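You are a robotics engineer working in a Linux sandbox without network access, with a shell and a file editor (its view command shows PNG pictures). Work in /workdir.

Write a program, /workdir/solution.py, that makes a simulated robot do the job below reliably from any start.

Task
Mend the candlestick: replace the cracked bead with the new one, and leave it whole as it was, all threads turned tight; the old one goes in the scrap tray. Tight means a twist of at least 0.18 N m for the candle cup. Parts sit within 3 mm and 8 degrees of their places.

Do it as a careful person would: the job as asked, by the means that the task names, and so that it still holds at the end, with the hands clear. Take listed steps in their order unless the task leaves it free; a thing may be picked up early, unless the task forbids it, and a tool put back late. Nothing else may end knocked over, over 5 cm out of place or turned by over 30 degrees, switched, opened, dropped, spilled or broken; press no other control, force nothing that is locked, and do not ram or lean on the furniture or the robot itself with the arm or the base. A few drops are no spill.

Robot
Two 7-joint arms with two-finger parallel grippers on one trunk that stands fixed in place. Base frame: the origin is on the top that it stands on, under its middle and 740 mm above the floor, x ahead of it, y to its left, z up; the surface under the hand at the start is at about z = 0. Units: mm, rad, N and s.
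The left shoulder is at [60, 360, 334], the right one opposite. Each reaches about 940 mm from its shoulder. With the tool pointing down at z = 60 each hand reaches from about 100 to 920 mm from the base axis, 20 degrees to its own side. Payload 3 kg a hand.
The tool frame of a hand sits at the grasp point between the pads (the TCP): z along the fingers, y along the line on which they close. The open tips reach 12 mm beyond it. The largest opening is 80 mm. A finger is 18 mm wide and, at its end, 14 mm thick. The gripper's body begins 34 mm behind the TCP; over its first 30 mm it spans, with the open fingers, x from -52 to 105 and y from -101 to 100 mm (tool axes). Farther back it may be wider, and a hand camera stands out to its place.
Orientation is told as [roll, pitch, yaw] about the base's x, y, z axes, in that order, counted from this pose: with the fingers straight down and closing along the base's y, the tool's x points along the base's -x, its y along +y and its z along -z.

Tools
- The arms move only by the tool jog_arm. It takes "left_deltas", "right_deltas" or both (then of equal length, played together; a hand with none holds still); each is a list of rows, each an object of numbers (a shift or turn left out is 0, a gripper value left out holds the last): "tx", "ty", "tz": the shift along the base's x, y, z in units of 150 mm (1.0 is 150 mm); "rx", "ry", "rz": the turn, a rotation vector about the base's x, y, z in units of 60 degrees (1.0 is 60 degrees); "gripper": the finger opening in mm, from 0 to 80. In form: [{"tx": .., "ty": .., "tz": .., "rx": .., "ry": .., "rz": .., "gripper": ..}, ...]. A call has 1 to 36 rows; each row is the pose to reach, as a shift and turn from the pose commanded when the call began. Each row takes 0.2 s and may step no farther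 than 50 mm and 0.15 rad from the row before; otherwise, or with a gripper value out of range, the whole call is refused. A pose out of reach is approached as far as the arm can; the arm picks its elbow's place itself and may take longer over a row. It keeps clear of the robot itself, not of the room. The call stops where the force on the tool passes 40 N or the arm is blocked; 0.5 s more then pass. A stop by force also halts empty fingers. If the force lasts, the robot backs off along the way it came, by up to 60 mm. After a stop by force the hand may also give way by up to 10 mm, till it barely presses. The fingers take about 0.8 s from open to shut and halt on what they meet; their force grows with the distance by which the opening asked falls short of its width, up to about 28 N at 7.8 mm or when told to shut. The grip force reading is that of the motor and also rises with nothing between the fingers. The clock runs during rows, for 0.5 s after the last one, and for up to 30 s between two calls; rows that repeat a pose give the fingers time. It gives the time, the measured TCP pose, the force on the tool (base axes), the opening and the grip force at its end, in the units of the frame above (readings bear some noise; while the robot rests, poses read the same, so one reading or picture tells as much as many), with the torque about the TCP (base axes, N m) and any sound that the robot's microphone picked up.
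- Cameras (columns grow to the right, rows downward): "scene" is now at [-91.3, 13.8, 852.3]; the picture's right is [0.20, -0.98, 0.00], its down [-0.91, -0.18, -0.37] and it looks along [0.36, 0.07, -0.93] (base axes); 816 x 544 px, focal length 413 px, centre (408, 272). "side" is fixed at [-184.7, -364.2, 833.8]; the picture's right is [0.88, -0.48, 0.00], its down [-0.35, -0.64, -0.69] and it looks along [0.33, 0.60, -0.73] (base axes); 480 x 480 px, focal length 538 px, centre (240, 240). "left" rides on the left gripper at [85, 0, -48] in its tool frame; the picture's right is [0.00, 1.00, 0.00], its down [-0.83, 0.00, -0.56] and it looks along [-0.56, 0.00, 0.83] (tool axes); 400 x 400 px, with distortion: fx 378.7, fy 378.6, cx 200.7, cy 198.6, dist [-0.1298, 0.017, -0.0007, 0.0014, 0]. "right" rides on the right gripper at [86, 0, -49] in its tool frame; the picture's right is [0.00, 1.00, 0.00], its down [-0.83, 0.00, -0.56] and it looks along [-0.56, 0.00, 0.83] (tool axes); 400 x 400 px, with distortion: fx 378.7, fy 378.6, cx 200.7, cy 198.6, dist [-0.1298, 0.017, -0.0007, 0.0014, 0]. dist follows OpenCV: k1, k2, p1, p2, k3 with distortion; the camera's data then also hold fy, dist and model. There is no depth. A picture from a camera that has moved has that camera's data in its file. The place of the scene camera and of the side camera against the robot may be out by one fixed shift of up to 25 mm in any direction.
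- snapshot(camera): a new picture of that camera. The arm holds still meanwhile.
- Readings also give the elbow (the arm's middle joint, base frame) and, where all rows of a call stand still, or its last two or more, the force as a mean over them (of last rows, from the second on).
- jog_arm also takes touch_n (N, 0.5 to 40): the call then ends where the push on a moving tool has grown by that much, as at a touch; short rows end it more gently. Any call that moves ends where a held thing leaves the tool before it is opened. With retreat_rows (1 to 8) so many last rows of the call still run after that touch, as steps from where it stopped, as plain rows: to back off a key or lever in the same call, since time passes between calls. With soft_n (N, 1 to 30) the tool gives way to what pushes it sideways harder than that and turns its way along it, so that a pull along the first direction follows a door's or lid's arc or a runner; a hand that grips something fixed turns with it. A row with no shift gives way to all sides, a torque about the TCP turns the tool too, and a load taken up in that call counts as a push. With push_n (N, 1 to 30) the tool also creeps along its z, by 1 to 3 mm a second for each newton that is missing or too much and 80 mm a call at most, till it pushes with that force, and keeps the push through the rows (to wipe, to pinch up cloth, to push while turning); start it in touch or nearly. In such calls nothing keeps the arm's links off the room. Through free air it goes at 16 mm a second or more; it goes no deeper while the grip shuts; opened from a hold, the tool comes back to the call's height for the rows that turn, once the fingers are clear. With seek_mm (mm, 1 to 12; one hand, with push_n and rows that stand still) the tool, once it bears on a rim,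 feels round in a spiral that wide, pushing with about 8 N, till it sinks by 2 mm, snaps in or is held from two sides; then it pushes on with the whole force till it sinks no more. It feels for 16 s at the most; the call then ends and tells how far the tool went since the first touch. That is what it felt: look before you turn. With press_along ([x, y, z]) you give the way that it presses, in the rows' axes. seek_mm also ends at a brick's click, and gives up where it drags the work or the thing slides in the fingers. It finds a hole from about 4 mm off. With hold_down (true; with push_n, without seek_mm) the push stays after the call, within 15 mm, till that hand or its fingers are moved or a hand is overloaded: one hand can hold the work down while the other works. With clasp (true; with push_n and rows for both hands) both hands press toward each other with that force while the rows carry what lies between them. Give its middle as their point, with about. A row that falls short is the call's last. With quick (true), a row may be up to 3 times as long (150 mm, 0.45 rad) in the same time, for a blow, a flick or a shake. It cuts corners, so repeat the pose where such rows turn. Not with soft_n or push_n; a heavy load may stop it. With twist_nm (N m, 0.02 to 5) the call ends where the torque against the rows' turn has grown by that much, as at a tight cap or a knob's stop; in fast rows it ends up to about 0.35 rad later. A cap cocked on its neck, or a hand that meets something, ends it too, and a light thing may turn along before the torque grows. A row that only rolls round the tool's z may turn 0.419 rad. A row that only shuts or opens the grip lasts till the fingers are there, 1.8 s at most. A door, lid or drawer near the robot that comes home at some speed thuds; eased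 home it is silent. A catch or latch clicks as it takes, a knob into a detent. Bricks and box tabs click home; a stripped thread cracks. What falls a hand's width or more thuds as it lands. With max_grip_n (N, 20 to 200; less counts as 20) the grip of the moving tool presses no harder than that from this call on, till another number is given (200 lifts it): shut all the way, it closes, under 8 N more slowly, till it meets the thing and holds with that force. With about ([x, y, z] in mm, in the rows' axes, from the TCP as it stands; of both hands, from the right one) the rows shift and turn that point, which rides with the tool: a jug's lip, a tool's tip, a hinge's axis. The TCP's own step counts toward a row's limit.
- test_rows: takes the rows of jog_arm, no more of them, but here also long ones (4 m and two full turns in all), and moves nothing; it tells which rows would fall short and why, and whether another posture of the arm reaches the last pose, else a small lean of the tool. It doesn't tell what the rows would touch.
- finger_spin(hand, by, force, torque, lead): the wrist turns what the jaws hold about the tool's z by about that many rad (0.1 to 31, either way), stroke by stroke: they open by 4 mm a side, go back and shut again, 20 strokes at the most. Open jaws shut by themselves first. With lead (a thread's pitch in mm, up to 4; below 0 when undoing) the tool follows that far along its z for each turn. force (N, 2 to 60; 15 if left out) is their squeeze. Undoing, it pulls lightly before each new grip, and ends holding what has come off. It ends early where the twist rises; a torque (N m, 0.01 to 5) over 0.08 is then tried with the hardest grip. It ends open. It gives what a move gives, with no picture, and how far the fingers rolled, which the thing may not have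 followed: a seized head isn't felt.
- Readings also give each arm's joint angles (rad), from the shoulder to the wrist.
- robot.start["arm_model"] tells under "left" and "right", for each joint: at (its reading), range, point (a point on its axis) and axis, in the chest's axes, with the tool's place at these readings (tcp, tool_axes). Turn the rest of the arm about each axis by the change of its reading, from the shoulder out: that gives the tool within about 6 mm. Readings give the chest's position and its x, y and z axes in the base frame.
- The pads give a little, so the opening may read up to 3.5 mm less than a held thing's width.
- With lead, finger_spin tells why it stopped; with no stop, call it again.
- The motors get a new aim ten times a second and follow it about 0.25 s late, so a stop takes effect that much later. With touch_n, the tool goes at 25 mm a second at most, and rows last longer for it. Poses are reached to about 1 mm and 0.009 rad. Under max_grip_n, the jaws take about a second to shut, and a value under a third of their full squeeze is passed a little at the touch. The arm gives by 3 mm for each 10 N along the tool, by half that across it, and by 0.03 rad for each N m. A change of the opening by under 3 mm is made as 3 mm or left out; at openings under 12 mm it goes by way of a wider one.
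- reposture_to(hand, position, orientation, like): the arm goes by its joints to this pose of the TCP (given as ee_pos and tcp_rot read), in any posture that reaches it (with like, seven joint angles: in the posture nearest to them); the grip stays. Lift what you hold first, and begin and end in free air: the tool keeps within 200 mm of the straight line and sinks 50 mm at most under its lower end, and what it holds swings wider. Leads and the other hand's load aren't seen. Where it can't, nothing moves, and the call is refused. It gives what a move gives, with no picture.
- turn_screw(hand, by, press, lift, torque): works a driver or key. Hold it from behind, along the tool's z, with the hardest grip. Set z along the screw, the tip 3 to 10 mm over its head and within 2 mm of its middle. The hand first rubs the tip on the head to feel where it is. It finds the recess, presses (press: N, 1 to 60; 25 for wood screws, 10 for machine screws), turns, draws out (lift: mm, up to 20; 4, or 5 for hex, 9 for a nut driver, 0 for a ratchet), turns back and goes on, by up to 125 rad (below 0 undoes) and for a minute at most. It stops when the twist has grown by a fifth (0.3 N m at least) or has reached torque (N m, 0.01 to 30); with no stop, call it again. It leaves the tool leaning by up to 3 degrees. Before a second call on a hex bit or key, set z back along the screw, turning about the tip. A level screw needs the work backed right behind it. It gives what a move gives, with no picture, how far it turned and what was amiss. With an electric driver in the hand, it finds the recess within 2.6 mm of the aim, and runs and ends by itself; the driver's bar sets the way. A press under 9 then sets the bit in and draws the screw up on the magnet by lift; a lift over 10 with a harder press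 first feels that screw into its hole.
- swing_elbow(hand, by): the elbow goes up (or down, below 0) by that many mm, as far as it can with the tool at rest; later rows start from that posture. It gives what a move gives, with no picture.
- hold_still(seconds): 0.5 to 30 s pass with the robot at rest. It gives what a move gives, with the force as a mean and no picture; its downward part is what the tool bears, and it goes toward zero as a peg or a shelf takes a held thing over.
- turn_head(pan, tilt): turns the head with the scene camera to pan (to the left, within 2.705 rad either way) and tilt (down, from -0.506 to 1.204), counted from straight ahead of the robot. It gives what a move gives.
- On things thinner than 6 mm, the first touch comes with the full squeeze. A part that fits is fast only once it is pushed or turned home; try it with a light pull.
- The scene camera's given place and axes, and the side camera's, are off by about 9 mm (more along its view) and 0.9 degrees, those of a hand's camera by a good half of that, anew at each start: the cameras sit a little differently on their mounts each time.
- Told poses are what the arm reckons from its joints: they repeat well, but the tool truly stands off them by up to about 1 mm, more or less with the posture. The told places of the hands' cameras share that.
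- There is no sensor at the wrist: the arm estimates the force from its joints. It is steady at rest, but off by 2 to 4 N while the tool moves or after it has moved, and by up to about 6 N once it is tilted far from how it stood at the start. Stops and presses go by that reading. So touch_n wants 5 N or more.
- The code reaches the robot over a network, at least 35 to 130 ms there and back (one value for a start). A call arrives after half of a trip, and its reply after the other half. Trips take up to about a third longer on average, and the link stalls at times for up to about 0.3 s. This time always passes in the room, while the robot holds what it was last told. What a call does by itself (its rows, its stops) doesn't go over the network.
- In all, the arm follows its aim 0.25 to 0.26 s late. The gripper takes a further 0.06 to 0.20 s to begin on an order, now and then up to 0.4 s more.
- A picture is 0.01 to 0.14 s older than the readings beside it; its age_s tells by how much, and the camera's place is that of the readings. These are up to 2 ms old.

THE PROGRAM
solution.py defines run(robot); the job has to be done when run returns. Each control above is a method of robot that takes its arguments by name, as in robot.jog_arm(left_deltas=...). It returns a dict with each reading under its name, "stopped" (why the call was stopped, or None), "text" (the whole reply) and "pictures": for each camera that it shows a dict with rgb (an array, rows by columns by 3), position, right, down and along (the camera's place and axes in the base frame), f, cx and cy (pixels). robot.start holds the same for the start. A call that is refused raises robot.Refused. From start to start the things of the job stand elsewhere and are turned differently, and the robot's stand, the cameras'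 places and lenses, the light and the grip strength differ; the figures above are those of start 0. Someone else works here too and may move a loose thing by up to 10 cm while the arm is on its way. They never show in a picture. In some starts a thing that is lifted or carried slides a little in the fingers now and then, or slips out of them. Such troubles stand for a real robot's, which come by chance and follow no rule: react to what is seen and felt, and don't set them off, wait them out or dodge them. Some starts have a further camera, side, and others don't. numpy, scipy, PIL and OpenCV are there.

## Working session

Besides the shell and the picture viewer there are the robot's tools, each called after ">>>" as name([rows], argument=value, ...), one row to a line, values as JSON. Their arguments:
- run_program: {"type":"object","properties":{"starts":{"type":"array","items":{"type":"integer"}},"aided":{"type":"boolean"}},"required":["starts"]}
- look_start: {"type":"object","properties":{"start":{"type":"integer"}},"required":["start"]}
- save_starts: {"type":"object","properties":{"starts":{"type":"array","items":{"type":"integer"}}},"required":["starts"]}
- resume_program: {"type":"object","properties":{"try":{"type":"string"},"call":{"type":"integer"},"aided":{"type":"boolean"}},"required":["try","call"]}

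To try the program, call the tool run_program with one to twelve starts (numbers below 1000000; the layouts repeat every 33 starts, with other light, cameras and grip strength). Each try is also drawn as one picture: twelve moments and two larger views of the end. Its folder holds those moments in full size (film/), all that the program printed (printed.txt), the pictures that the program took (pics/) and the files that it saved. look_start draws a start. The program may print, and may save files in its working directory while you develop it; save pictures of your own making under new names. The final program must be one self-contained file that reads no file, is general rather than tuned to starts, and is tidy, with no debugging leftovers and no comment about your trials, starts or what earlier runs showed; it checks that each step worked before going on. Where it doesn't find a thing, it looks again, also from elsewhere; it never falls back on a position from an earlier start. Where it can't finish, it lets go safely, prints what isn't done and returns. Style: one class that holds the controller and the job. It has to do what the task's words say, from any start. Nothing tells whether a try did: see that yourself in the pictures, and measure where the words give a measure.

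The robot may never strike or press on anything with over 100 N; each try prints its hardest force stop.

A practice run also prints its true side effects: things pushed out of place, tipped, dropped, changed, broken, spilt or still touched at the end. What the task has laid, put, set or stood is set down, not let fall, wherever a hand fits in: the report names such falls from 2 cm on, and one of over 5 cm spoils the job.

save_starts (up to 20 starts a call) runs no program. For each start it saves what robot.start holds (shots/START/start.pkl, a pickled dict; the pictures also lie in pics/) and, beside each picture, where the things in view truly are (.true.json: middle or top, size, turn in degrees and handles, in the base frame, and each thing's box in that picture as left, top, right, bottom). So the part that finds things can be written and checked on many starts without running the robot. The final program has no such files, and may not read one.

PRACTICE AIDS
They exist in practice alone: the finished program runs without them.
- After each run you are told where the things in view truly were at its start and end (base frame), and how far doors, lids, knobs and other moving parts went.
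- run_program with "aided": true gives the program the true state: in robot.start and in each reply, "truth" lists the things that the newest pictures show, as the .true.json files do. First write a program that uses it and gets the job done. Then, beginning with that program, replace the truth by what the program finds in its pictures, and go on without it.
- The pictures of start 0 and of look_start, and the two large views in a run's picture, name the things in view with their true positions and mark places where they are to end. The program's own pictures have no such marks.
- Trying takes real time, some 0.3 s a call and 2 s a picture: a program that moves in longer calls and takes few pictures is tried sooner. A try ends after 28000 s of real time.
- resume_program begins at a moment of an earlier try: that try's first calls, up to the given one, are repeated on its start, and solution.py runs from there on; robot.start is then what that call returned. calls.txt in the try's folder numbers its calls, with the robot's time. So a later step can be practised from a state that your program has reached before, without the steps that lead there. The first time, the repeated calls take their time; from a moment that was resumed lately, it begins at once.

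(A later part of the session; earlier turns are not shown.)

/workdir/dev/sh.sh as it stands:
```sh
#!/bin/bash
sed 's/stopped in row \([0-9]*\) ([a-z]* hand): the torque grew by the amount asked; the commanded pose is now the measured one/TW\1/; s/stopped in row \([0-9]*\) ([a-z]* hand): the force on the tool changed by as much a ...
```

```bash
cd /workdir; for s in 36 37 39 44; do echo "== $s"; dev/sh.sh 029_start$s 200 | grep -v "^fit\|^route\|push_n\|^wound\|touch_n\|picture\|^entered\|stand_by" | grep -A14 "^DROP [fsnc][lmer]" | cut -c1-170 | head -34; done
```

```text
== 36
DROP flat [191.3  57.2 118.2]
Trouble: injected drop.
[196] t=324 cpu=26 search (flat) left
locate flat ([187.57,55.89,9.5],0.00,0.89) true [189,56,10] y-109 t0
[199] t=326 cpu=26 pick (flat) left
locate flat ([186.67,54.83,9.5],0.00,0.82) true [189,56,10] y-109 t0
loose flat ([188.8,55.33,9.5],[0.0,-0.0,1.0]) true [189,56,10] y-109 t0
seized (flat,[-5.41,-0.0,6.16],[0.64,0.0,-0.76]) op 42.4 grip 24.8 true [188,56,10] y-109 t0 foot [263,-38,81] y-123 t0
[207] t=340 cpu=27 thread () left
held True (flat,[-6.54,-0.38,5.11],[0.64,0.0,-0.76]) world [245.37,-67.39,181.07] tilt 0.2 true [245,-67,181] y86 t0
stick [262.72,-38.64,0.0] top [262.57,-38.53,90.0] true [263,-38,81] y-123 t0 [262,-38,90] y67 t0
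stick [262.72,-38.45,0.0] top [262.28,-38.27,117.5] true [263,-38,81] y-123 t0 [262,-38,118] y86 t0
[218] t=356 cpu=29 pick (small) left
locate small ([329.57,-118.62,13.0],0.00,0.93) true [330,-119,13] y-107 t0
loose small ([329.58,-118.88,13.0],[0.0,0.0,1.0]) true [330,-119,13] y-107 t0
== 37
DROP flat [135.8  69.8 137.5]
Trouble: injected drop.
[152] t=260 cpu=17 search (flat) right
locate flat ([117.07,29.61,9.5],0.00,0.92) true [120,30,10] y-101 t180
[157] t=265 cpu=17 take_bead (cracked) right
stick [183.79,111.93,0.0] top [183.71,112.1,90.0] true [184,112,81] y-15 t0 [184,112,90] y-15 t0
seized (cracked,[1.69,0.0,1.29],[0.64,-0.0,-0.77]) op 38.2 grip 29.4 true [184,112,90] y-15 t0 foot [184,112,81] y-15 t0
[165] t=279 cpu=18 scrap () right
locate tray ([151.75,-183.09,0.0],1.17,0.95) true [154,-183,12] y67 t0
held True (cracked,[-4.61,0.22,8.81],[0.64,-0.0,-0.77]) world [191.55,-184.32,58.19] tilt 0.1 true [192,-184,57] y-77 t12
locate cracked ([151.13,-187.5,18.0],0.00,0.89) true [152,-187,22] y-78 t0
loose cracked ([151.81,-187.75,22.0],[-0.0,0.0,1.0]) true [152,-187,22] y-78 t0
[175] t=293 cpu=19 pick (new) right
locate new ([157.18,-14.69,18.0],0.00,0.95) true [158,-15,18] y22 t0
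loose new ([157.68,-14.22,18.0],[-0.0,0.0,1.0]) true [158,-15,18] y22 t0
--
DROP new [ 93.7 145.5 356.9]
Trouble: injected drop.
[197] t=329 cpu=22 search (new) right
locate new ([90.92,203.42,18.0],0.00,0.93) true [93,201,18] y-69 t180
[200] t=331 cpu=22 pick (new) right
locate new ([92.7,199.99,18.0],0.00,0.98) true [93,201,18] y-69 t180
loose new ([92.3,200.85,18.0],[-0.0,0.0,1.0]) true [93,201,18] y-69 t180
seized (new,[4.05,0.0,3.18],[0.34,0.0,-0.94]) op 38.2 grip 28.7 true [93,200,18] y-69 t180 foot [184,112,81] y-15 t0
[208] t=345 cpu=23 park () right
held True (new,[4.64,0.66,2.84],[0.34,0.0,-0.94]) world [77.55,130.14,75.31] tilt 0.1 true [79,130,75] y-9 t180
locate new ([61.35,120.64,18.0],0.00,0.99) true [62,119,18] y-9 t180
loose new ([60.76,119.69,18.0],[-0.0,0.0,1.0]) true [62,119,18] y-9 t180
[217] t=356 cpu=24 pick (new) right
locate new ([61.53,120.14,18.0],0.00,0.99) true [62,119,18] y-9 t180
loose new ([60.82,119.46,18.0],[-0.0,0.0,1.0]) true [62,119,18] y-9 t180
== 39
DROP cracked [195.5  62.4 202.5]
Trouble: injected drop.
[176] t=286 cpu=21 search (cracked) right
locate cracked ([155.38,15.72,18.0],0.00,0.87) true [161,20,19] y84 t137
[180] t=291 cpu=21 pick (cracked) right
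locate cracked ([161.07,19.02,18.0],0.00,0.92) true [161,20,19] y84 t137
loose cracked ([160.42,19.84,19.98],[0.66,-0.16,0.73]) true [161,20,19] y84 t137
[183] t=296 cpu=26 pick (cracked) right
locate cracked ([162.52,18.95,18.0],0.00,0.92) true [161,20,19] y84 t137
loose cracked ([160.76,19.68,19.52],[-0.23,0.04,0.97]) true [161,20,19] y84 t137
[186] t=304 cpu=31 pick (cracked) right
locate cracked ([160.34,17.51,18.0],0.00,0.92) true [161,20,19] y84 t137
loose cracked ([160.78,19.27,18.0],[0.0,0.0,1.0]) true [161,20,19] y84 t137
seized (cracked,[2.26,0.0,1.36],[0.34,0.0,-0.94]) op 37.4 grip 41.6 true [161,19,19] y84 t137 foot [179,144,81] y-162 t0
[194] t=323 cpu=36 scrap () right
== 44
DROP cracked [ 223.  -242.5  134.5]
Trouble: injected drop.
[157] t=264 cpu=21 search (cracked) left
locate cracked ([252.7,-230.99,18.0],0.00,0.51) true [247,-232,23] y-93 t43
[161] t=268 cpu=21 pick (new) left
locate new ([44.22,-157.09,18.0],0.00,0.89) true [45,-158,18] y-17 t0
loose new ([45.49,-157.23,18.0],[-0.0,0.0,1.0]) true [45,-158,18] y-17 t0
seized (new,[3.57,-0.0,3.25],[0.64,0.0,-0.77]) op 38.2 grip 29.1 true [45,-157,18] y-17 t0 foot [237,-68,81] y-138 t0
[169] t=280 cpu=22 thread () left
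DROP new [ 157.1 -176.2  146.3]
Trouble: injected drop.
[174] t=287 cpu=22 search (new) left
locate new ([248.75,-191.63,18.0],0.00,0.05) true [-1414,556,-721] y-158 t106
hop True from [0.34,-0.71,-0.75,2.25,0.04,2.02,0.38] to [0.77,-0.44,-1.29,2.24,0.01,2.07,0.19] got [0.74,-0.39,-1.27,2.24,0.03,2.07,0.15] room 41 41
locate new ([259.04,-259.88,18.0],0.00,0.10) true [-1439,437,-721] y-19 t106
[184] reposture_to REFUSED it found no way there; nothing moved
hop False from [1.2,-0.24,-1.63,2.4,0.06,2.15,0.1] to [1.55,-0.25,-1.5,2.58,0.18,2.05,0.27] got  room 44 44
locate new ([44.34,-20.64,18.0],0.00,0.01) true [-1439,437,-721] y-19 t106
locate new ([235.63,-243.48,18.0],0.00,0.34) true [-1439,437,-721] y-19 t106
locate new ([171.31,57.75,18.0],0.00,0.02) true [-1439,437,-721] y-19 t106
locate new ([166.31,53.48,18.0],0.00,0.02) true [-1439,437,-721] y-19 t106
locate new ([225.64,-190.97,18.0],0.00,0.03) true [-1439,437,-721] y-19 t106
locate new ([256.63,-189.0,18.0],0.00,0.03) true [-1439,437,-721] y-19 t106
locate new ([121.62,404.25,18.0],0.00,0.00) true [-1439,437,-721] y-19 t106
```

```bash
cd /workdir; wc -l src/*.py; cp -r src src_ctx7; cat src/a1_head.py src/a2_shapes.py
```

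```text
   95 src/a1_head.py
   25 src/a2_shapes.py
  411 src/b_plan.py
  257 src/c_see.py
  205 src/d_look.py
  395 src/e_job.py
 1388 total
"""Mend the candlestick: swap its cracked bead for the new one and screw the cup tight again.

Lengths are in mm and angles in rad, in the robot's base frame unless said otherwise.
"""
import math
from operator import itemgetter

import cv2
import numpy as np
from scipy.optimize import least_squares
from scipy.spatial.distance import cdist
from scipy.spatial.transform import Rotation

first = itemgetter(0)

HANDS = ("right", "left")
UP = np.array([0.0, 0.0, 1.0])
DOWN = np.diag([-1.0, 1.0, -1.0])

# The arms: joints turn about z and y in turn, each a link's offset from the one before.
SHOULDER = {"left": np.array([60.0, 360, 334]), "right": np.array([60.0, -360, 334])}
SENSE = {"left": np.array([-1.0, 1, -1, 1, -1, 1, -1]), "right": np.ones(7)}
LINKS = np.array([[0, 0, 0], [0, 0, 0], [0, 0, 0], [82.5, 0, 316], [-82.5, 0, 384], [0, 0, 0], [-88, 0, 207]])
EFFORT = np.array([1.0, 1.5, 1.0, 1.5, 0.6, 0.6, 0.35])
ELBOW_BEND = 0.9

# The posture of an idle arm, and how it changes as the shoulder turns under the resting hand.
REST = np.array([0, -0.37, -0.49, 2.35, 0, 1.78, 0])
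SWIVEL = np.array([1, 0.17, -1.13, -0.1, 0, 0.29, 0])

# Balls that cover the right arm (link, x, y, z, radius), of which the left is the mirror image,
# and a hand (x, y, z, radius in the tool frame).
ARM = np.array([
    (0, 0, -82, -20, 58), (0, -10, -30, -45, 60), (1, 0, 80, 15, 60), (1, 0, 30, 50, 60), (1, 0, 0, 130, 58),
    (1, 0, 0, 200, 58), (2, 0, 0, 250, 55), (2, 45, 30, 290, 55), (2, 82, 55, 316, 56),
    (3, 0, -55, 0, 56), (3, -45, -30, 35, 55), (3, -82, 0, 75, 57), (4, 0, 0, -240, 57), (4, 0, 35, -185, 50),
    (4, 0, 75, -135, 38), (4, 0, 85, -90, 38), (4, 0, 88, -50, 40), (4, 0, 82, 0, 50), (4, 0, 30, 0, 50),
    (5, 0, 0, 0, 48), (5, -45, 0, 0, 48), (5, -88, 0, -32, 50), (5, -88, 0, 20, 46), (6, 0, 0, -137, 46),
    (6, 0, -50, -128, 26), (6, 0, -74, -126, 25), (6, 0, 60, -96, 12), (6, 0, 88, -96, 14)])
PALM = np.array(
    [(0, y, -50, 17) for y in (-86, -58, -29, 0, 29, 58, 86)] + [(0, y, -80, 21) for y in (-81, -41, 0, 41, 81)]
    + [(0, 0, -105, 32), (-40, 0, -58, 16), (-40, 0, -76, 16), (42, 0, -85, 9), (60, 0, -77, 9)]
    + [(x, 0, z, 14) for x in (82, 96) for z in (-52, -69)], float)
FINGER = np.array([(0, 7, 3, 9), (0, 9, -11, 12), (0, 12, -25, 14)], float)

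# How far from the TCP a part's middle may lie for the pads to hold it (tool axes).
PADS = np.array([6.5, 5, 9.5])

# Upright prisms (x, y, yaw, half length, half width, rounding, foot, top): the robot's stand, the
# arms' plates and the bounds of the room that the arms keep to.
FIXED = np.array(
    [(0, 0, 0, 0, 0, 50, 0, 46), (0, 0, 0, 0, 0, 42, 46, 92), (-21, 0, 0, 90, 20, 6, 91, 106),
     (1550, 0, 0, 1000, 2000, 0, 0, 2000), (-1290, 0, 0, 1000, 2000, 0, 0, 2000), (-1110, 0, 0, 1000, 2000, 0, 0, 290)]
    + [prism for side in (-1, 1)
       for prism in ((19, 360 * side, 0, 83, 65, 30, 0, 25), (0, 1520 * side, 0, 2000, 1000, 0, 0, 220))])

# Balls that cover the mast, the head and the arms' pedestals, and how far a hand has to keep from the robot.
TRUNK = np.array(
    [(-8 - 152 * t, 0, 110 + 740 * t, 20) for t in np.linspace(0, 1, 24)] + [(-140, 0, 860, 110)]
    + [ball for side in (-1, 1) for ball in [(23, 348 * side, 47, 86), (63, 351 * side, 102, 86)]
       + [(60, 358 * side, z, 60) for z in (165, 200, 235, 270)]])
BERTH = 12

# What the arms keep above until the table has been seen.
UNSEEN = (380, 0, 0, 230, 520, 0, 0, 270)

# The hand's camera and its line of sight, in the tool frame.
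LENS, SIGHT = np.array([86.0, 0, -49]), np.array([-0.56, 0, 0.83])

# The parts: radius, height, height of the middle on the whole candlestick, width between the
# fingers, where the middle lies in the tool frame when held, the lean of the tool that keeps the
# palm clear of the rod, and by how much that lean may be missed.
PARTS = {
    "large": dict(radius=23, height=42, seat=51),
    "cracked": dict(radius=20, height=36, seat=90, width=40, hold=(2, 0, 1.5), lean=0.7, askew=0.2),
    "new": dict(radius=20, height=36, seat=90, width=40, hold=(4, 0, 3), lean=0.7, askew=0.2),
    "flat": dict(radius=22, height=19, seat=117.5, width=44, hold=(-2.5, 0, 3), lean=0.7, askew=0.2),
    "small": dict(radius=17, height=26, seat=140, width=34, hold=(2, 0, 1.5), lean=0.7, askew=0.2),
    "cup": dict(radius=18, height=40, seat=173, width=30, hold=(0, 0, 6), lean=0.0, askew=0.06),
}
NAMES = {"stick": "the candlestick", "tray": "the scrap tray", "cup": "the candle cup",
         **{name: f"the {name} bead" for name in ("cracked", "new", "flat", "small")}}
FOUND = ("large", "cracked", "flat", "small", "cup")
MENDED = ("large", "new", "flat", "small", "cup")
ROD_TOP = 162
THREAD = 3
TIGHT = 0.18
TRAY = (60, 50, 24, 4)
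LEAFLET = (210, 96, 265)
MIDDLE = np.array([170.0, 0, 0])
LEAFLET_SITE = (np.array([450.0, 50, 0]), 300)
YAWS = np.arange(24) * np.pi / 12
LEANS = np.array([-0.55, -0.4, -0.2, 0, 0.35, 0.55, 0.7, 0.85, 0.95, 1.05])
BACK_OFF, CRUISE = 60, 45
MOST_STEPS, MOST_TROUBLES = 200, 30
# Shapes as convex pieces turned on a lathe (radius and height about the middle), and the rings
# on their ends (radius, height, shade inside, least cosine of the view from which they show).
SHAPES = {name: [[(PARTS[name]["radius"] * math.cos(a), PARTS[name]["height"] / 2 * math.sin(a) / math.sin(arc))
                  for a in np.linspace(-arc, arc, 21)]]
          for name, arc in dict(large=1.15, cracked=1.12, new=1.12, flat=1.0, small=0.96).items()}
SHAPES["cup"] = [[(9.5, -20), (9.5, -14)], [(9.5, -14), (15, -8), (15, 16)], [(15, 16), (18, 20)]]
SHAPES["foot"] = [[(51, 0), (52, 2), (52, 11), (47, 16)]]
RINGS = {name: [(radius, end * (part["height"] / 2 - depth), None, 0.4) for end in (1, -1)
                for radius, depth in ((3.55, 0.7), (4.35, 0))] for name, part in PARTS.items()}
RINGS["cup"] = [(11.5, 20, "dark", 0.25)]
RINGS["rod"] = [(2.2, ROD_TOP, "bright", 0.97)]

# Colours as stretches in the plane of log(red / green) and log(blue / green), and their spread.
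TABLE_COLOUR = np.array([0.265, -0.225])
COLOURS = {
    "large": ((-0.45, 0.0), (-1.8, 0.1), 0.17),
    "cracked": ((0.55, 0.25), (1.5, 0.6), 0.13),
    "new": ((0.55, 0.25), (1.5, 0.6), 0.13),
    "flat": ((0.04, -0.16), (0.09, -0.36), 0.055),
    "small": ((0.3, 0.4), (0.55, 1.2), 0.15),
    "cup": ((0.35, -0.75), (0.55, -1.6), 0.22),
    "tray": ((0.7, 0.0), (1.7, -0.2), 0.1),
    "paper": ((0.0, -0.03), (0.04, -0.11), 0.05),
    "table": ((0.21, -0.15), (0.31, -0.26), 0.05),
}
```

```bash
cd /workdir; cat src/b_plan.py
```

```text
class Mender:
    """Holds the controller (kinematics, planning, moves, vision) and the job."""

    def __init__(self, robot):
        self.robot = robot
        self.now = robot.start
        self.limits = np.array(robot.start["arm_model"]["right"]["range"])
        self.limits[3, 0] = ELBOW_BEND
        self.rng = np.random.default_rng(0)
        self.hand = HANDS[0]
        self.commanded = self.pose()
        self.cast = {}
        self.mount = {camera: np.zeros(6) for camera in (*HANDS, "scene")}
        self.overview = None
        self.surveyed = None
        self.calibrated = set()
        self.stick = None
        self.tray = None
        self.leaflet = None
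        self.stack = list(FOUND)
        self.loose = {}
        self.held = None
        self.lost = []
        self.blanks = []
        self.shunned = []
        self.awkward = {hand: np.zeros((0, 7)) for hand in HANDS}
        self.entered = []
        self.misses = 0
        self.troubles = 0
        self.swap = False
        self.wound = THREAD * 2 * np.pi + 0.7
        self.seat = None
        self.twists = []
        self.scrapped = False
        self.tight = False

    # ------------------------------------------------------------------ kinematics

    @staticmethod
    def spin(axis, angle):
        """Rotation matrices about the x, y or z axis (0, 1, 2) for any array of angles."""
        angle = np.asarray(angle, float)
        turn = np.zeros(angle.shape + (3, 3))
        i, j = (axis + 1) % 3, (axis + 2) % 3
        turn[..., axis, axis] = 1
        turn[..., i, i] = turn[..., j, j] = np.cos(angle)
        turn[..., j, i] = np.sin(angle)
        turn[..., i, j] = -np.sin(angle)
        return turn

    def aim(self, yaw, lean):
        """The tool's axes with the fingers down, leant so that the camera rises, then turned."""
        return self.spin(2, yaw) @ self.spin(1, lean) @ DOWN

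    def chain(self, joints, hand=None):
        """Places and axes of an arm's seven links; the last is the tool."""
        hand = hand or self.hand
        joints = np.asarray(joints, float) * SENSE[hand]
        turn = np.broadcast_to(np.eye(3), joints.shape[:-1] + (3, 3))
        place, places, turns = SHOULDER[hand], [], []
        for k in range(7):
            place = place + turn @ LINKS[k]
            turn = turn @ self.spin(1 if k % 2 else 2, joints[..., k])
            places.append(place)
            turns.append(turn)
        return np.stack(places, -2), np.stack(turns, -3)

    def slack(self, joints):
        """How far the postures are from the nearest joint limit."""
        return np.minimum(joints - self.limits[:, 0], self.limits[:, 1] - joints).min(-1)

    def postures(self, place, turn):
        """Postures that reach a pose, one for each of many angles of the last joint."""
        q7 = np.linspace(*self.limits[6], 72) * SENSE[self.hand][6]
        wrist = turn @ self.spin(2, -q7)
        span = place - wrist @ LINKS[6] - SHOULDER[self.hand]
        upper, fore = np.linalg.norm(LINKS[3:5], axis=1)
        straight = math.atan2(LINKS[3, 0], LINKS[3, 2]) - math.atan2(LINKS[4, 0], LINKS[4, 2])
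        found = []
        with np.errstate(invalid="ignore", divide="ignore"):
            q4 = straight + np.arccos(((span ** 2).sum(1) - upper ** 2 - fore ** 2) / (2 * upper * fore))
            in_fore = self.spin(1, -q4) @ LINKS[3] + LINKS[4]
            in_wrist = np.einsum("nij,ni->nj", wrist, span)
            roll = np.arcsin(-in_wrist[:, 1] / in_fore[:, 0])
            for q5 in (roll, np.pi - roll):
                q6 = np.arctan2(in_fore[:, 0] * np.cos(q5), in_fore[:, 2]) - np.arctan2(in_wrist[:, 0], in_wrist[:, 2])
                arm = wrist @ self.spin(1, -q6) @ self.spin(2, -q5) @ self.spin(1, -q4)
                for s in (1, -1):
                    q1, q3 = np.arctan2(s * arm[:, 1, 2], s * arm[:, 0, 2]), np.arctan2(s * arm[:, 2, 1], -s * arm[:, 2, 0])
                    found.append(np.stack([q1, s * np.arccos(arm[:, 2, 2]), q3, q4, q5, q6, q7], 1))
        middle = self.limits.mean(1)
        found = (np.concatenate(found) * SENSE[self.hand] - middle + np.pi) % (2 * np.pi) - np.pi + middle
        return found[self.slack(found) > 0]

    def follow(self, joints, place, turn):
        """The postures in which short straight moves to these poses end."""
        for _ in range(2):
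            places, turns = self.chain(joints)
            axes = np.stack([turns[..., k, :, 1 if k % 2 else 2] for k in range(7)], -2) * SENSE[self.hand][:, None]
            rates = np.concatenate([np.cross(axes, places[..., 6:, :] - places) / 300, axes], -1)
            twist = np.cross(turns[..., 6, :, :], turn, axis=-2).sum(-1) / 2
            error = np.concatenate([(place - places[..., 6, :]) / 300, twist], -1)
            square = np.swapaxes(rates, -1, -2) @ rates + 1e-5 * np.eye(6)
            joints = joints + (rates @ np.linalg.solve(square, error[..., None]))[..., 0]
        return joints

    # ------------------------------------------------------------------ room around the arms

    def obstacles(self, spare=None):
        """Prisms and balls that this arm must keep off; spare names a part that it may touch."""
        prisms = [*FIXED, UNSEEN] if self.overview is None else list(FIXED)
        if self.stick is not None:
            prisms += [(*self.stick[:2], 0, 0, 0, 52, 0, 22), (*self.stick[:2], 0, 0, 0, 30, 0, 30)]
            if spare not in self.stack:
                prisms.append((*self.stick[:2], 0, 0, 0, 3, 0, ROD_TOP))
                for name in self.stack:
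                    part = PARTS[name]
                    prisms.append((*self.stick[:2], 0, 0, 0, part["radius"], 0, part["seat"] + part["height"] / 2))
        for name, (centre, _) in self.loose.items():
            if name != spare:
                prisms.append((*centre[:2], 0, 0, 0, PARTS[name]["radius"] + 2, 0, centre[2] + 20))
        if self.tray is not None:
            (x, y, yaw), (length, width, height, _) = self.tray, TRAY
            for u, v, a, b in ((length - 2, 0, 2, width), (2 - length, 0, 2, width),
                               (0, width - 2, length, 2), (0, 2 - width, length, 2)):
                prisms.append((*([x, y] + self.spin(2, yaw)[:2, :2] @ [u, v]), yaw, a, b, 0, 0, height))
        if self.leaflet is not None:
            length, depth, height = LEAFLET
            prisms += [(*self.leaflet, length, depth * (1 - t), 10, 0, height * (t + 1 / 8) + 8) for t in np.arange(8) / 8]
        other = HANDS[1 - HANDS.index(self.hand)]
        places, turns = self.chain(self.joints(other), other)
        balls = np.r_[self.arm_balls(places, turns, other), self.hand_balls(places[6], turns[6], 80)]
        return np.array(prisms, np.float32), np.r_[TRUNK, balls]

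    def arm_balls(self, places, turns, hand=None):
        link, offsets = ARM[:, 0], ARM[:, 1:4] * [1, SENSE[hand or self.hand][0], 1]
        centres = places[..., link, :] + np.einsum("...nij,nj->...ni", turns[..., link, :, :], offsets)
        return np.concatenate([centres, np.broadcast_to(ARM[:, 4:], centres.shape[:-1] + (1,))], -1)

    @staticmethod
    def hand_balls(place, turn, opening, load=0):
        """Balls that cover the palm, then the fingers, then a held thing of radius load."""
        finger = FINGER + [0, opening / 2, 0, 0]
        local = np.concatenate([PALM, finger, finger * [1, -1, 1, 1], [(0, 0, 0, load)]])
        centres = place[..., None, :] + local[:, :3] @ np.swapaxes(turn, -1, -2)
        return np.concatenate([centres, np.broadcast_to(local[:, 3:], centres.shape[:-1] + (1,))], -1)

    @staticmethod
    def gaps(balls, obstacles, berth=BERTH):
        """Each ball's distance from the nearest obstacle, the robot's own parts counting as wider by berth."""
        prisms, others = obstacles
        x, y, z = (balls[..., k, None].astype(np.float32) for k in range(3))
        x, y, cos, sin = x - prisms[:, 0], y - prisms[:, 1], np.cos(prisms[:, 2]), np.sin(prisms[:, 2])

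        def corner(a, b):
            return np.hypot(np.maximum(a, 0), np.maximum(b, 0)) + np.minimum(np.maximum(a, b), 0)

        side = corner(abs(x * cos + y * sin) - prisms[:, 3], abs(y * cos - x * sin) - prisms[:, 4]) - prisms[:, 5]
        solid = corner(side, np.maximum(prisms[:, 6] - z, z - prisms[:, 7]))
        round_ = (cdist(balls[..., :3].reshape(-1, 3), others[:, :3]) - others[:, 3]).min(1) - berth
        return np.minimum(solid.min(-1), round_.reshape(balls.shape[:-1])) - balls[..., 3]

    def arm_room(self, joints, obstacles):
        """The least distance of the arm's links from the obstacles, the table and each other."""
        places, turns = self.chain(joints)
        arm = self.arm_balls(places, turns)
        palm = self.hand_balls(places[..., 6, :], turns[..., 6, :, :], 80)[..., :len(PALM), :]
        moving = arm[..., 5:, :]
        room = np.minimum(self.gaps(moving, obstacles, 2), moving[..., 2] - moving[..., 3]).min(-1)
        for near, far, give in ((arm[..., :7, :], arm[..., 14:, :], -2), (arm[..., :7, :], palm, -4),
                                (arm[..., 12:18, :], palm[..., [0, 6, 7, 11, 18, 20], :], 15)):
            between = near[..., :, None, :] - far[..., None, :, :]
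            apart = np.linalg.norm(between[..., :3], axis=-1) - near[..., :, None, 3] - far[..., None, :, 3]
            room = np.minimum(room, apart.min((-1, -2)) + give)
        return room

    def free_room(self, joints, obstacles):
        """The least room of a travelling arm, its hand and its load."""
        places, turns = self.chain(joints)
        load = PARTS[self.held[0]]["radius"] + 10 if self.held else 0
        balls = self.hand_balls(places[..., 6, :], turns[..., 6, :, :], self.reading("opening"), load)
        room = np.minimum(self.gaps(balls, obstacles), balls[..., 2] - balls[..., 3] - CRUISE).min(-1)
        return np.minimum(room, self.arm_room(joints, obstacles))

    # ------------------------------------------------------------------ planning

    def ways(self, places, turns, spare=None, opening=80, extra=0.0):
        """Rate the ways in which an arm can follow one of several paths of the tool.

        places and turns hold one path to a row, extra a cost for each path. Gives a list of
        (cost, row, first posture), the best first.
        """
        turns = np.broadcast_to(turns, places.shape + (3,))
        obstacles = self.obstacles(spare)
        balls = self.hand_balls(places, turns, opening)[..., :-1, :]
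        palm = balls[..., :len(PALM), :]
        palm[..., 3] += 2
        room = np.minimum(self.gaps(balls, obstacles).min((1, 2)), (palm[..., 2] - palm[..., 3]).min((1, 2)))
        found = [(row, q) for row in np.flatnonzero(room > 2) for q in self.postures(places[row, 0], turns[row, 0])]
        if not found:
            return []
        rows, begin = (np.array(column) for column in zip(*found))
        here = self.joints()
        cost = (np.broadcast_to(extra, room.shape) + 6 / room.clip(2, 40))[rows]
        cost = cost + 0.5 * np.linalg.norm((begin - here) * EFFORT, axis=1) + 0.25 * (begin[:, [1, 2, 4]] ** 2).sum(1)
        cost += 3 * (abs(begin[:, 4]) > 1.8) + 3 * np.exp(-cdist(begin, self.awkward[self.hand], "sqeuclidean") / 0.3).sum(1)
        joints, worst = begin, np.zeros(len(rows))
        for k in range(places.shape[1]):
            after = self.follow(joints, places[rows, k], turns[rows, k])
            slack, clear = self.slack(after), self.arm_room(after, obstacles)
            worst = np.maximum(worst, 0.3 / slack.clip(0.01, 0.5) + 40 / clear.clip(1, 70))
            keep = (slack > 0.04) & (clear > 12) & (abs(after - joints)[:, :6].max(1) < 0.35)
            rows, begin, cost, joints, worst = rows[keep], begin[keep], cost[keep], after[keep], worst[keep]
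            if not len(rows):
                return []
        return [(cost[i] + worst[i], rows[i], begin[i]) for i in np.argsort(cost + worst)]

    def advance(self, begin, end, clear):
        """The share of each line from a posture in begin to one in end along which clear holds."""
        begin, end = np.broadcast_arrays(begin, end)
        step = 0.03 / (np.linalg.norm((end - begin) * EFFORT, axis=1) + 1e-6)
        done, going = np.zeros(len(begin)), np.arange(len(begin))
        while len(going):
            share = np.minimum(done[going, None] + step[going, None] * np.arange(1, 7), 1)
            passed = clear(begin[going, None] + share[..., None] * (end - begin)[going, None]).cumprod(1)
            done[going] = np.maximum(done[going], (share * passed).max(1))
            going = going[(passed[:, -1] > 0) & (share[:, -1] < 1)]
        return done

    def route(self, goal, barred):
        """Postures that lead to goal in straight lines of the joints, clear of things and of the barred postures.

        Random branches grow from both ends till two of them can be joined, with less room asked as time goes on.
        """
        ends, obstacles = np.array([self.joints(), goal]), self.obstacles()
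        at_ends, trees = self.free_room(ends, obstacles), [[[end]] for end in ends]

        def clear(joints):
            away = np.linalg.norm((joints[..., None, :] - ends) * EFFORT, axis=-1)
            free = self.free_room(joints, obstacles) > (at_ends - 2 + 40 * away).min(-1).clip(None, asked)
            for posture in barred:
                free &= np.linalg.norm((joints - posture) * EFFORT, axis=-1) >= (away.min(-1) / 2).clip(None, 0.3)
            return free

        old = [0, 0]
        for asked in np.r_[25, np.arange(25, 10, -1), np.full(45, 10)]:
            tips = [np.array([branch[-1] for branch in tree]) for tree in trees]
            apart = cdist(tips[0] * EFFORT, tips[1] * EFFORT)
            apart += self.rng.uniform(size=apart.shape)
            pairs = {(i, apart[i].argmin()) for i in range(old[0], len(tips[0]))}
            pairs |= {(apart[:, j].argmin(), j) for j in range(old[1], len(tips[1]))}
            near, far = np.array(sorted(pairs), int).reshape(-1, 2).T
            joined = self.advance(tips[0][near], tips[1][far], clear) == 1
            paths = [trees[0][i] + trees[1][j][::-1] for i, j in zip(near[joined], far[joined])]
            if paths:
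                return self.shorten(min(paths, key=self.length), clear)
            old = [len(tree) for tree in trees]
            for tree, known in zip(trees, tips):
                tree += [tree[stem] + [tip] for stem, tip in self.sprouts(known, clear)]
        return []

    def sprouts(self, known, clear, count=16):
        """Random postures, mostly with the hand higher, that can be reached from known ones: (which, posture)."""
        places, turns = (values[:, 6] for values in self.chain(known))
        weights = np.exp(places[:, 2].clip(0, 330) / 300)
        stems = self.rng.choice(len(known), count, p=weights / weights.sum())
        shifts = self.rng.normal(0, 40, (count, 3)) + 60 * UP * (places[stems, 2:] < 300)
        aims = self.follow(known[stems], places[stems] + shifts, turns[stems])
        aims += self.rng.normal(0, 0.7, (count, 7)) * self.rng.uniform(size=(count, 1)) ** 2 / EFFORT
        aims = aims.clip(self.limits[:, 0] + 0.2, self.limits[:, 1] - 0.2)
        return [(stem, known[stem] + (1 if share == 1 else 0.8 * share) * (aim - known[stem]))
                for stem, aim, share in zip(stems, aims, self.advance(known[stems], aims, clear)) if share > 0.3]

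    @staticmethod
    def length(path):
        return np.linalg.norm(np.diff(path, axis=0) * EFFORT, axis=1).sum()

    def shorten(self, path, clear):
        """Cut the corners of a path of postures and draw it taut; gives it without its first."""
        kept = path[:1]
        while len(path) > 1:
            reached = self.advance(path[0], np.array(path[1:]), clear) == 1
            path = path[1 + np.flatnonzero(reached).max(initial=0):]
            kept.append(path[0])
        for k in [*range(1, len(kept) - 1)] * 4:
            before, via, after = kept[k - 1:k + 2]
            trials = via + ((before + after) / 2 - via) * self.rng.uniform(-0.6, 1.2, (8, 7)).clip(0, 1)
            for end in (before, after):
                trials = trials[self.advance(end, trials, clear) == 1]
            kept[k] = min([via, *trials], key=lambda trial: self.length([before, trial, after]))
        return kept[1:]

    # ------------------------------------------------------------------ moves

    def reading(self, name, hand=None):
        return np.array(self.now[f"{hand or self.hand}_{name}"], float)

    def joints(self, hand=None):
        return self.reading("joint angles", hand)

    def pose(self):
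        return self.reading("ee_pos"), Rotation.from_euler("xyz", self.reading("tcp_rot")).as_matrix() @ DOWN

    def origin(self):
        """The pose from which rows count: the one last commanded, unless the tool didn't get there."""
        place, turn = self.pose()
        return self.commanded if np.linalg.norm(self.commanded[0] - place) < 2 else (place, turn)

    def jog(self, rows, **limits):
        """Play rows of (shift, turn vector); tells why the call was stopped, if it was."""
        keys, (place, turn) = ("tx", "ty", "tz", "rx", "ry", "rz"), self.origin()
        deltas = [dict(zip(keys, map(float, (*(shift / 150), *(twist * 3 / math.pi))))) for shift, twist in rows]
        self.now = self.robot.jog_arm(**{self.hand + "_deltas": deltas}, **limits)
        shift, twist = rows[-1]
        self.commanded = self.pose() if self.now["stopped"] else (place + shift, Rotation.from_rotvec(twist).as_matrix() @ turn)
        return self.now["stopped"]

    def slide(self, place, turn=None, step=25.0, **limits):
        """Move the tool along a straight line, by step mm a row."""
        here, axes = self.origin()
        twist = np.zeros(3) if turn is None else Rotation.from_matrix(turn @ axes.T).as_rotvec()
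        count = min(36, math.ceil(max(np.linalg.norm(place - here) / step, np.linalg.norm(twist) / 0.12, 1)))
        return self.jog([((place - here) * t, twist * t) for t in np.arange(1, count + 1) / count], **limits)

    def reach(self, place, turn, step=25.0, **limits):
        """Slide to a pose; tells whether the tool got there."""
        for _ in range(2):
            if self.slide(place, turn, step, **limits):
                break
            if np.linalg.norm(place - self.pose()[0]) < 2:
                return True
        return False

    def roll(self, angle, step, pause=0, **limits):
        """Turn the upright tool about its own axis, anticlockwise as seen from above."""
        count = math.ceil(abs(angle) / step)
        twist = -angle * self.pose()[1][:, 2]
        return self.jog([(np.zeros(3), twist * max(k, 0) / count) for k in range(1 - pause, count + 1)], **limits)

    def grip(self, opening):
        self.now = self.robot.jog_arm(**{self.hand + "_deltas": [{"gripper": float(opening)}]})

    def back_away(self):
        """Shift the tool a little, to where the arm has the most room."""
        place, turn = self.pose()
        places = place + np.r_[self.ring(30, 0, 8), self.ring(21, 21, 8), [30 * UP]]
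        joints = self.follow(np.tile(self.joints(), (len(places), 1)), places, turn)
        room = self.free_room(joints, self.obstacles()) - 100 * (self.slack(joints) < 0)
        self.slide(places[room.argmax()], step=10)

    def shun(self, joints):
        """Remember a posture that brought trouble, so that others are preferred."""
        self.awkward[self.hand] = np.r_[self.awkward[self.hand], [joints]]

    def hop(self, joints):
        """Go by the joints to a nearby posture; tells whether the robot would."""
        place, turn = (values[6] for values in self.chain(joints))
        try:
            self.now = self.robot.reposture_to(hand=self.hand, position=place.tolist(), like=joints.tolist(),
                                               orientation=Rotation.from_matrix(turn @ DOWN).as_euler("xyz").tolist())
        except self.robot.Refused:
            return False
        self.commanded = place, turn
        self.check(not self.now["stopped"], f"the arm was stopped on its way: {self.now['stopped']}")
        return True

    def travel(self, goal):
        """Take the arm to a posture, planning anew where it refuses a hop or strays; tells whether it got there."""
        barred = []
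        for _ in range(5):
            path = [self.joints(), *self.route(goal, barred)]
            hops = [joints for here, via in zip(path, path[1:])
                    for joints in np.linspace(here, via, 2 + int(abs((via - here) * EFFORT).max() / 0.9))[1:]]
            for joints in hops:
                if not self.hop(joints):
                    barred.append((self.joints() + joints) / 2)
                    self.back_away()
                    break
                if joints is hops[-1]:
                    return abs(self.chain(self.joints())[0] - self.chain(goal)[0]).max() < 30
                if abs(self.joints() - joints).max() > 0.15:
                    break
            if not hops or len(barred) > 2:
                break
        return False

    def enter(self, ways):
        """Travel to the start of the best way that can be got to, and give its row."""
        tried = []
        for _, row, joints in ways:
            if len(tried) < 6 and all(abs(joints - other).max() > 0.4 for other in tried):
                if self.travel(joints):
                    self.entered = [joints]
                    return row
                tried.append(joints)
                self.shun(joints)
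        raise LookupError(f"the {self.hand} arm has no clear way there")

    @staticmethod
    def check(condition, trouble):
        if not condition:
            raise RuntimeError(trouble)

    def stand_by(self):
        """Hold the hand high at its own side, the narrow side of the shoulder toward the candlestick."""
        facing = 0.0
        if self.stick is not None:
            x, y, _ = self.stick - SHOULDER[self.hand]
            facing = math.atan2(y * SENSE[self.hand][0], x)
        self.enter((0, 0, REST + share * facing * SWIVEL) for share in (1, 0.6, 0))
```

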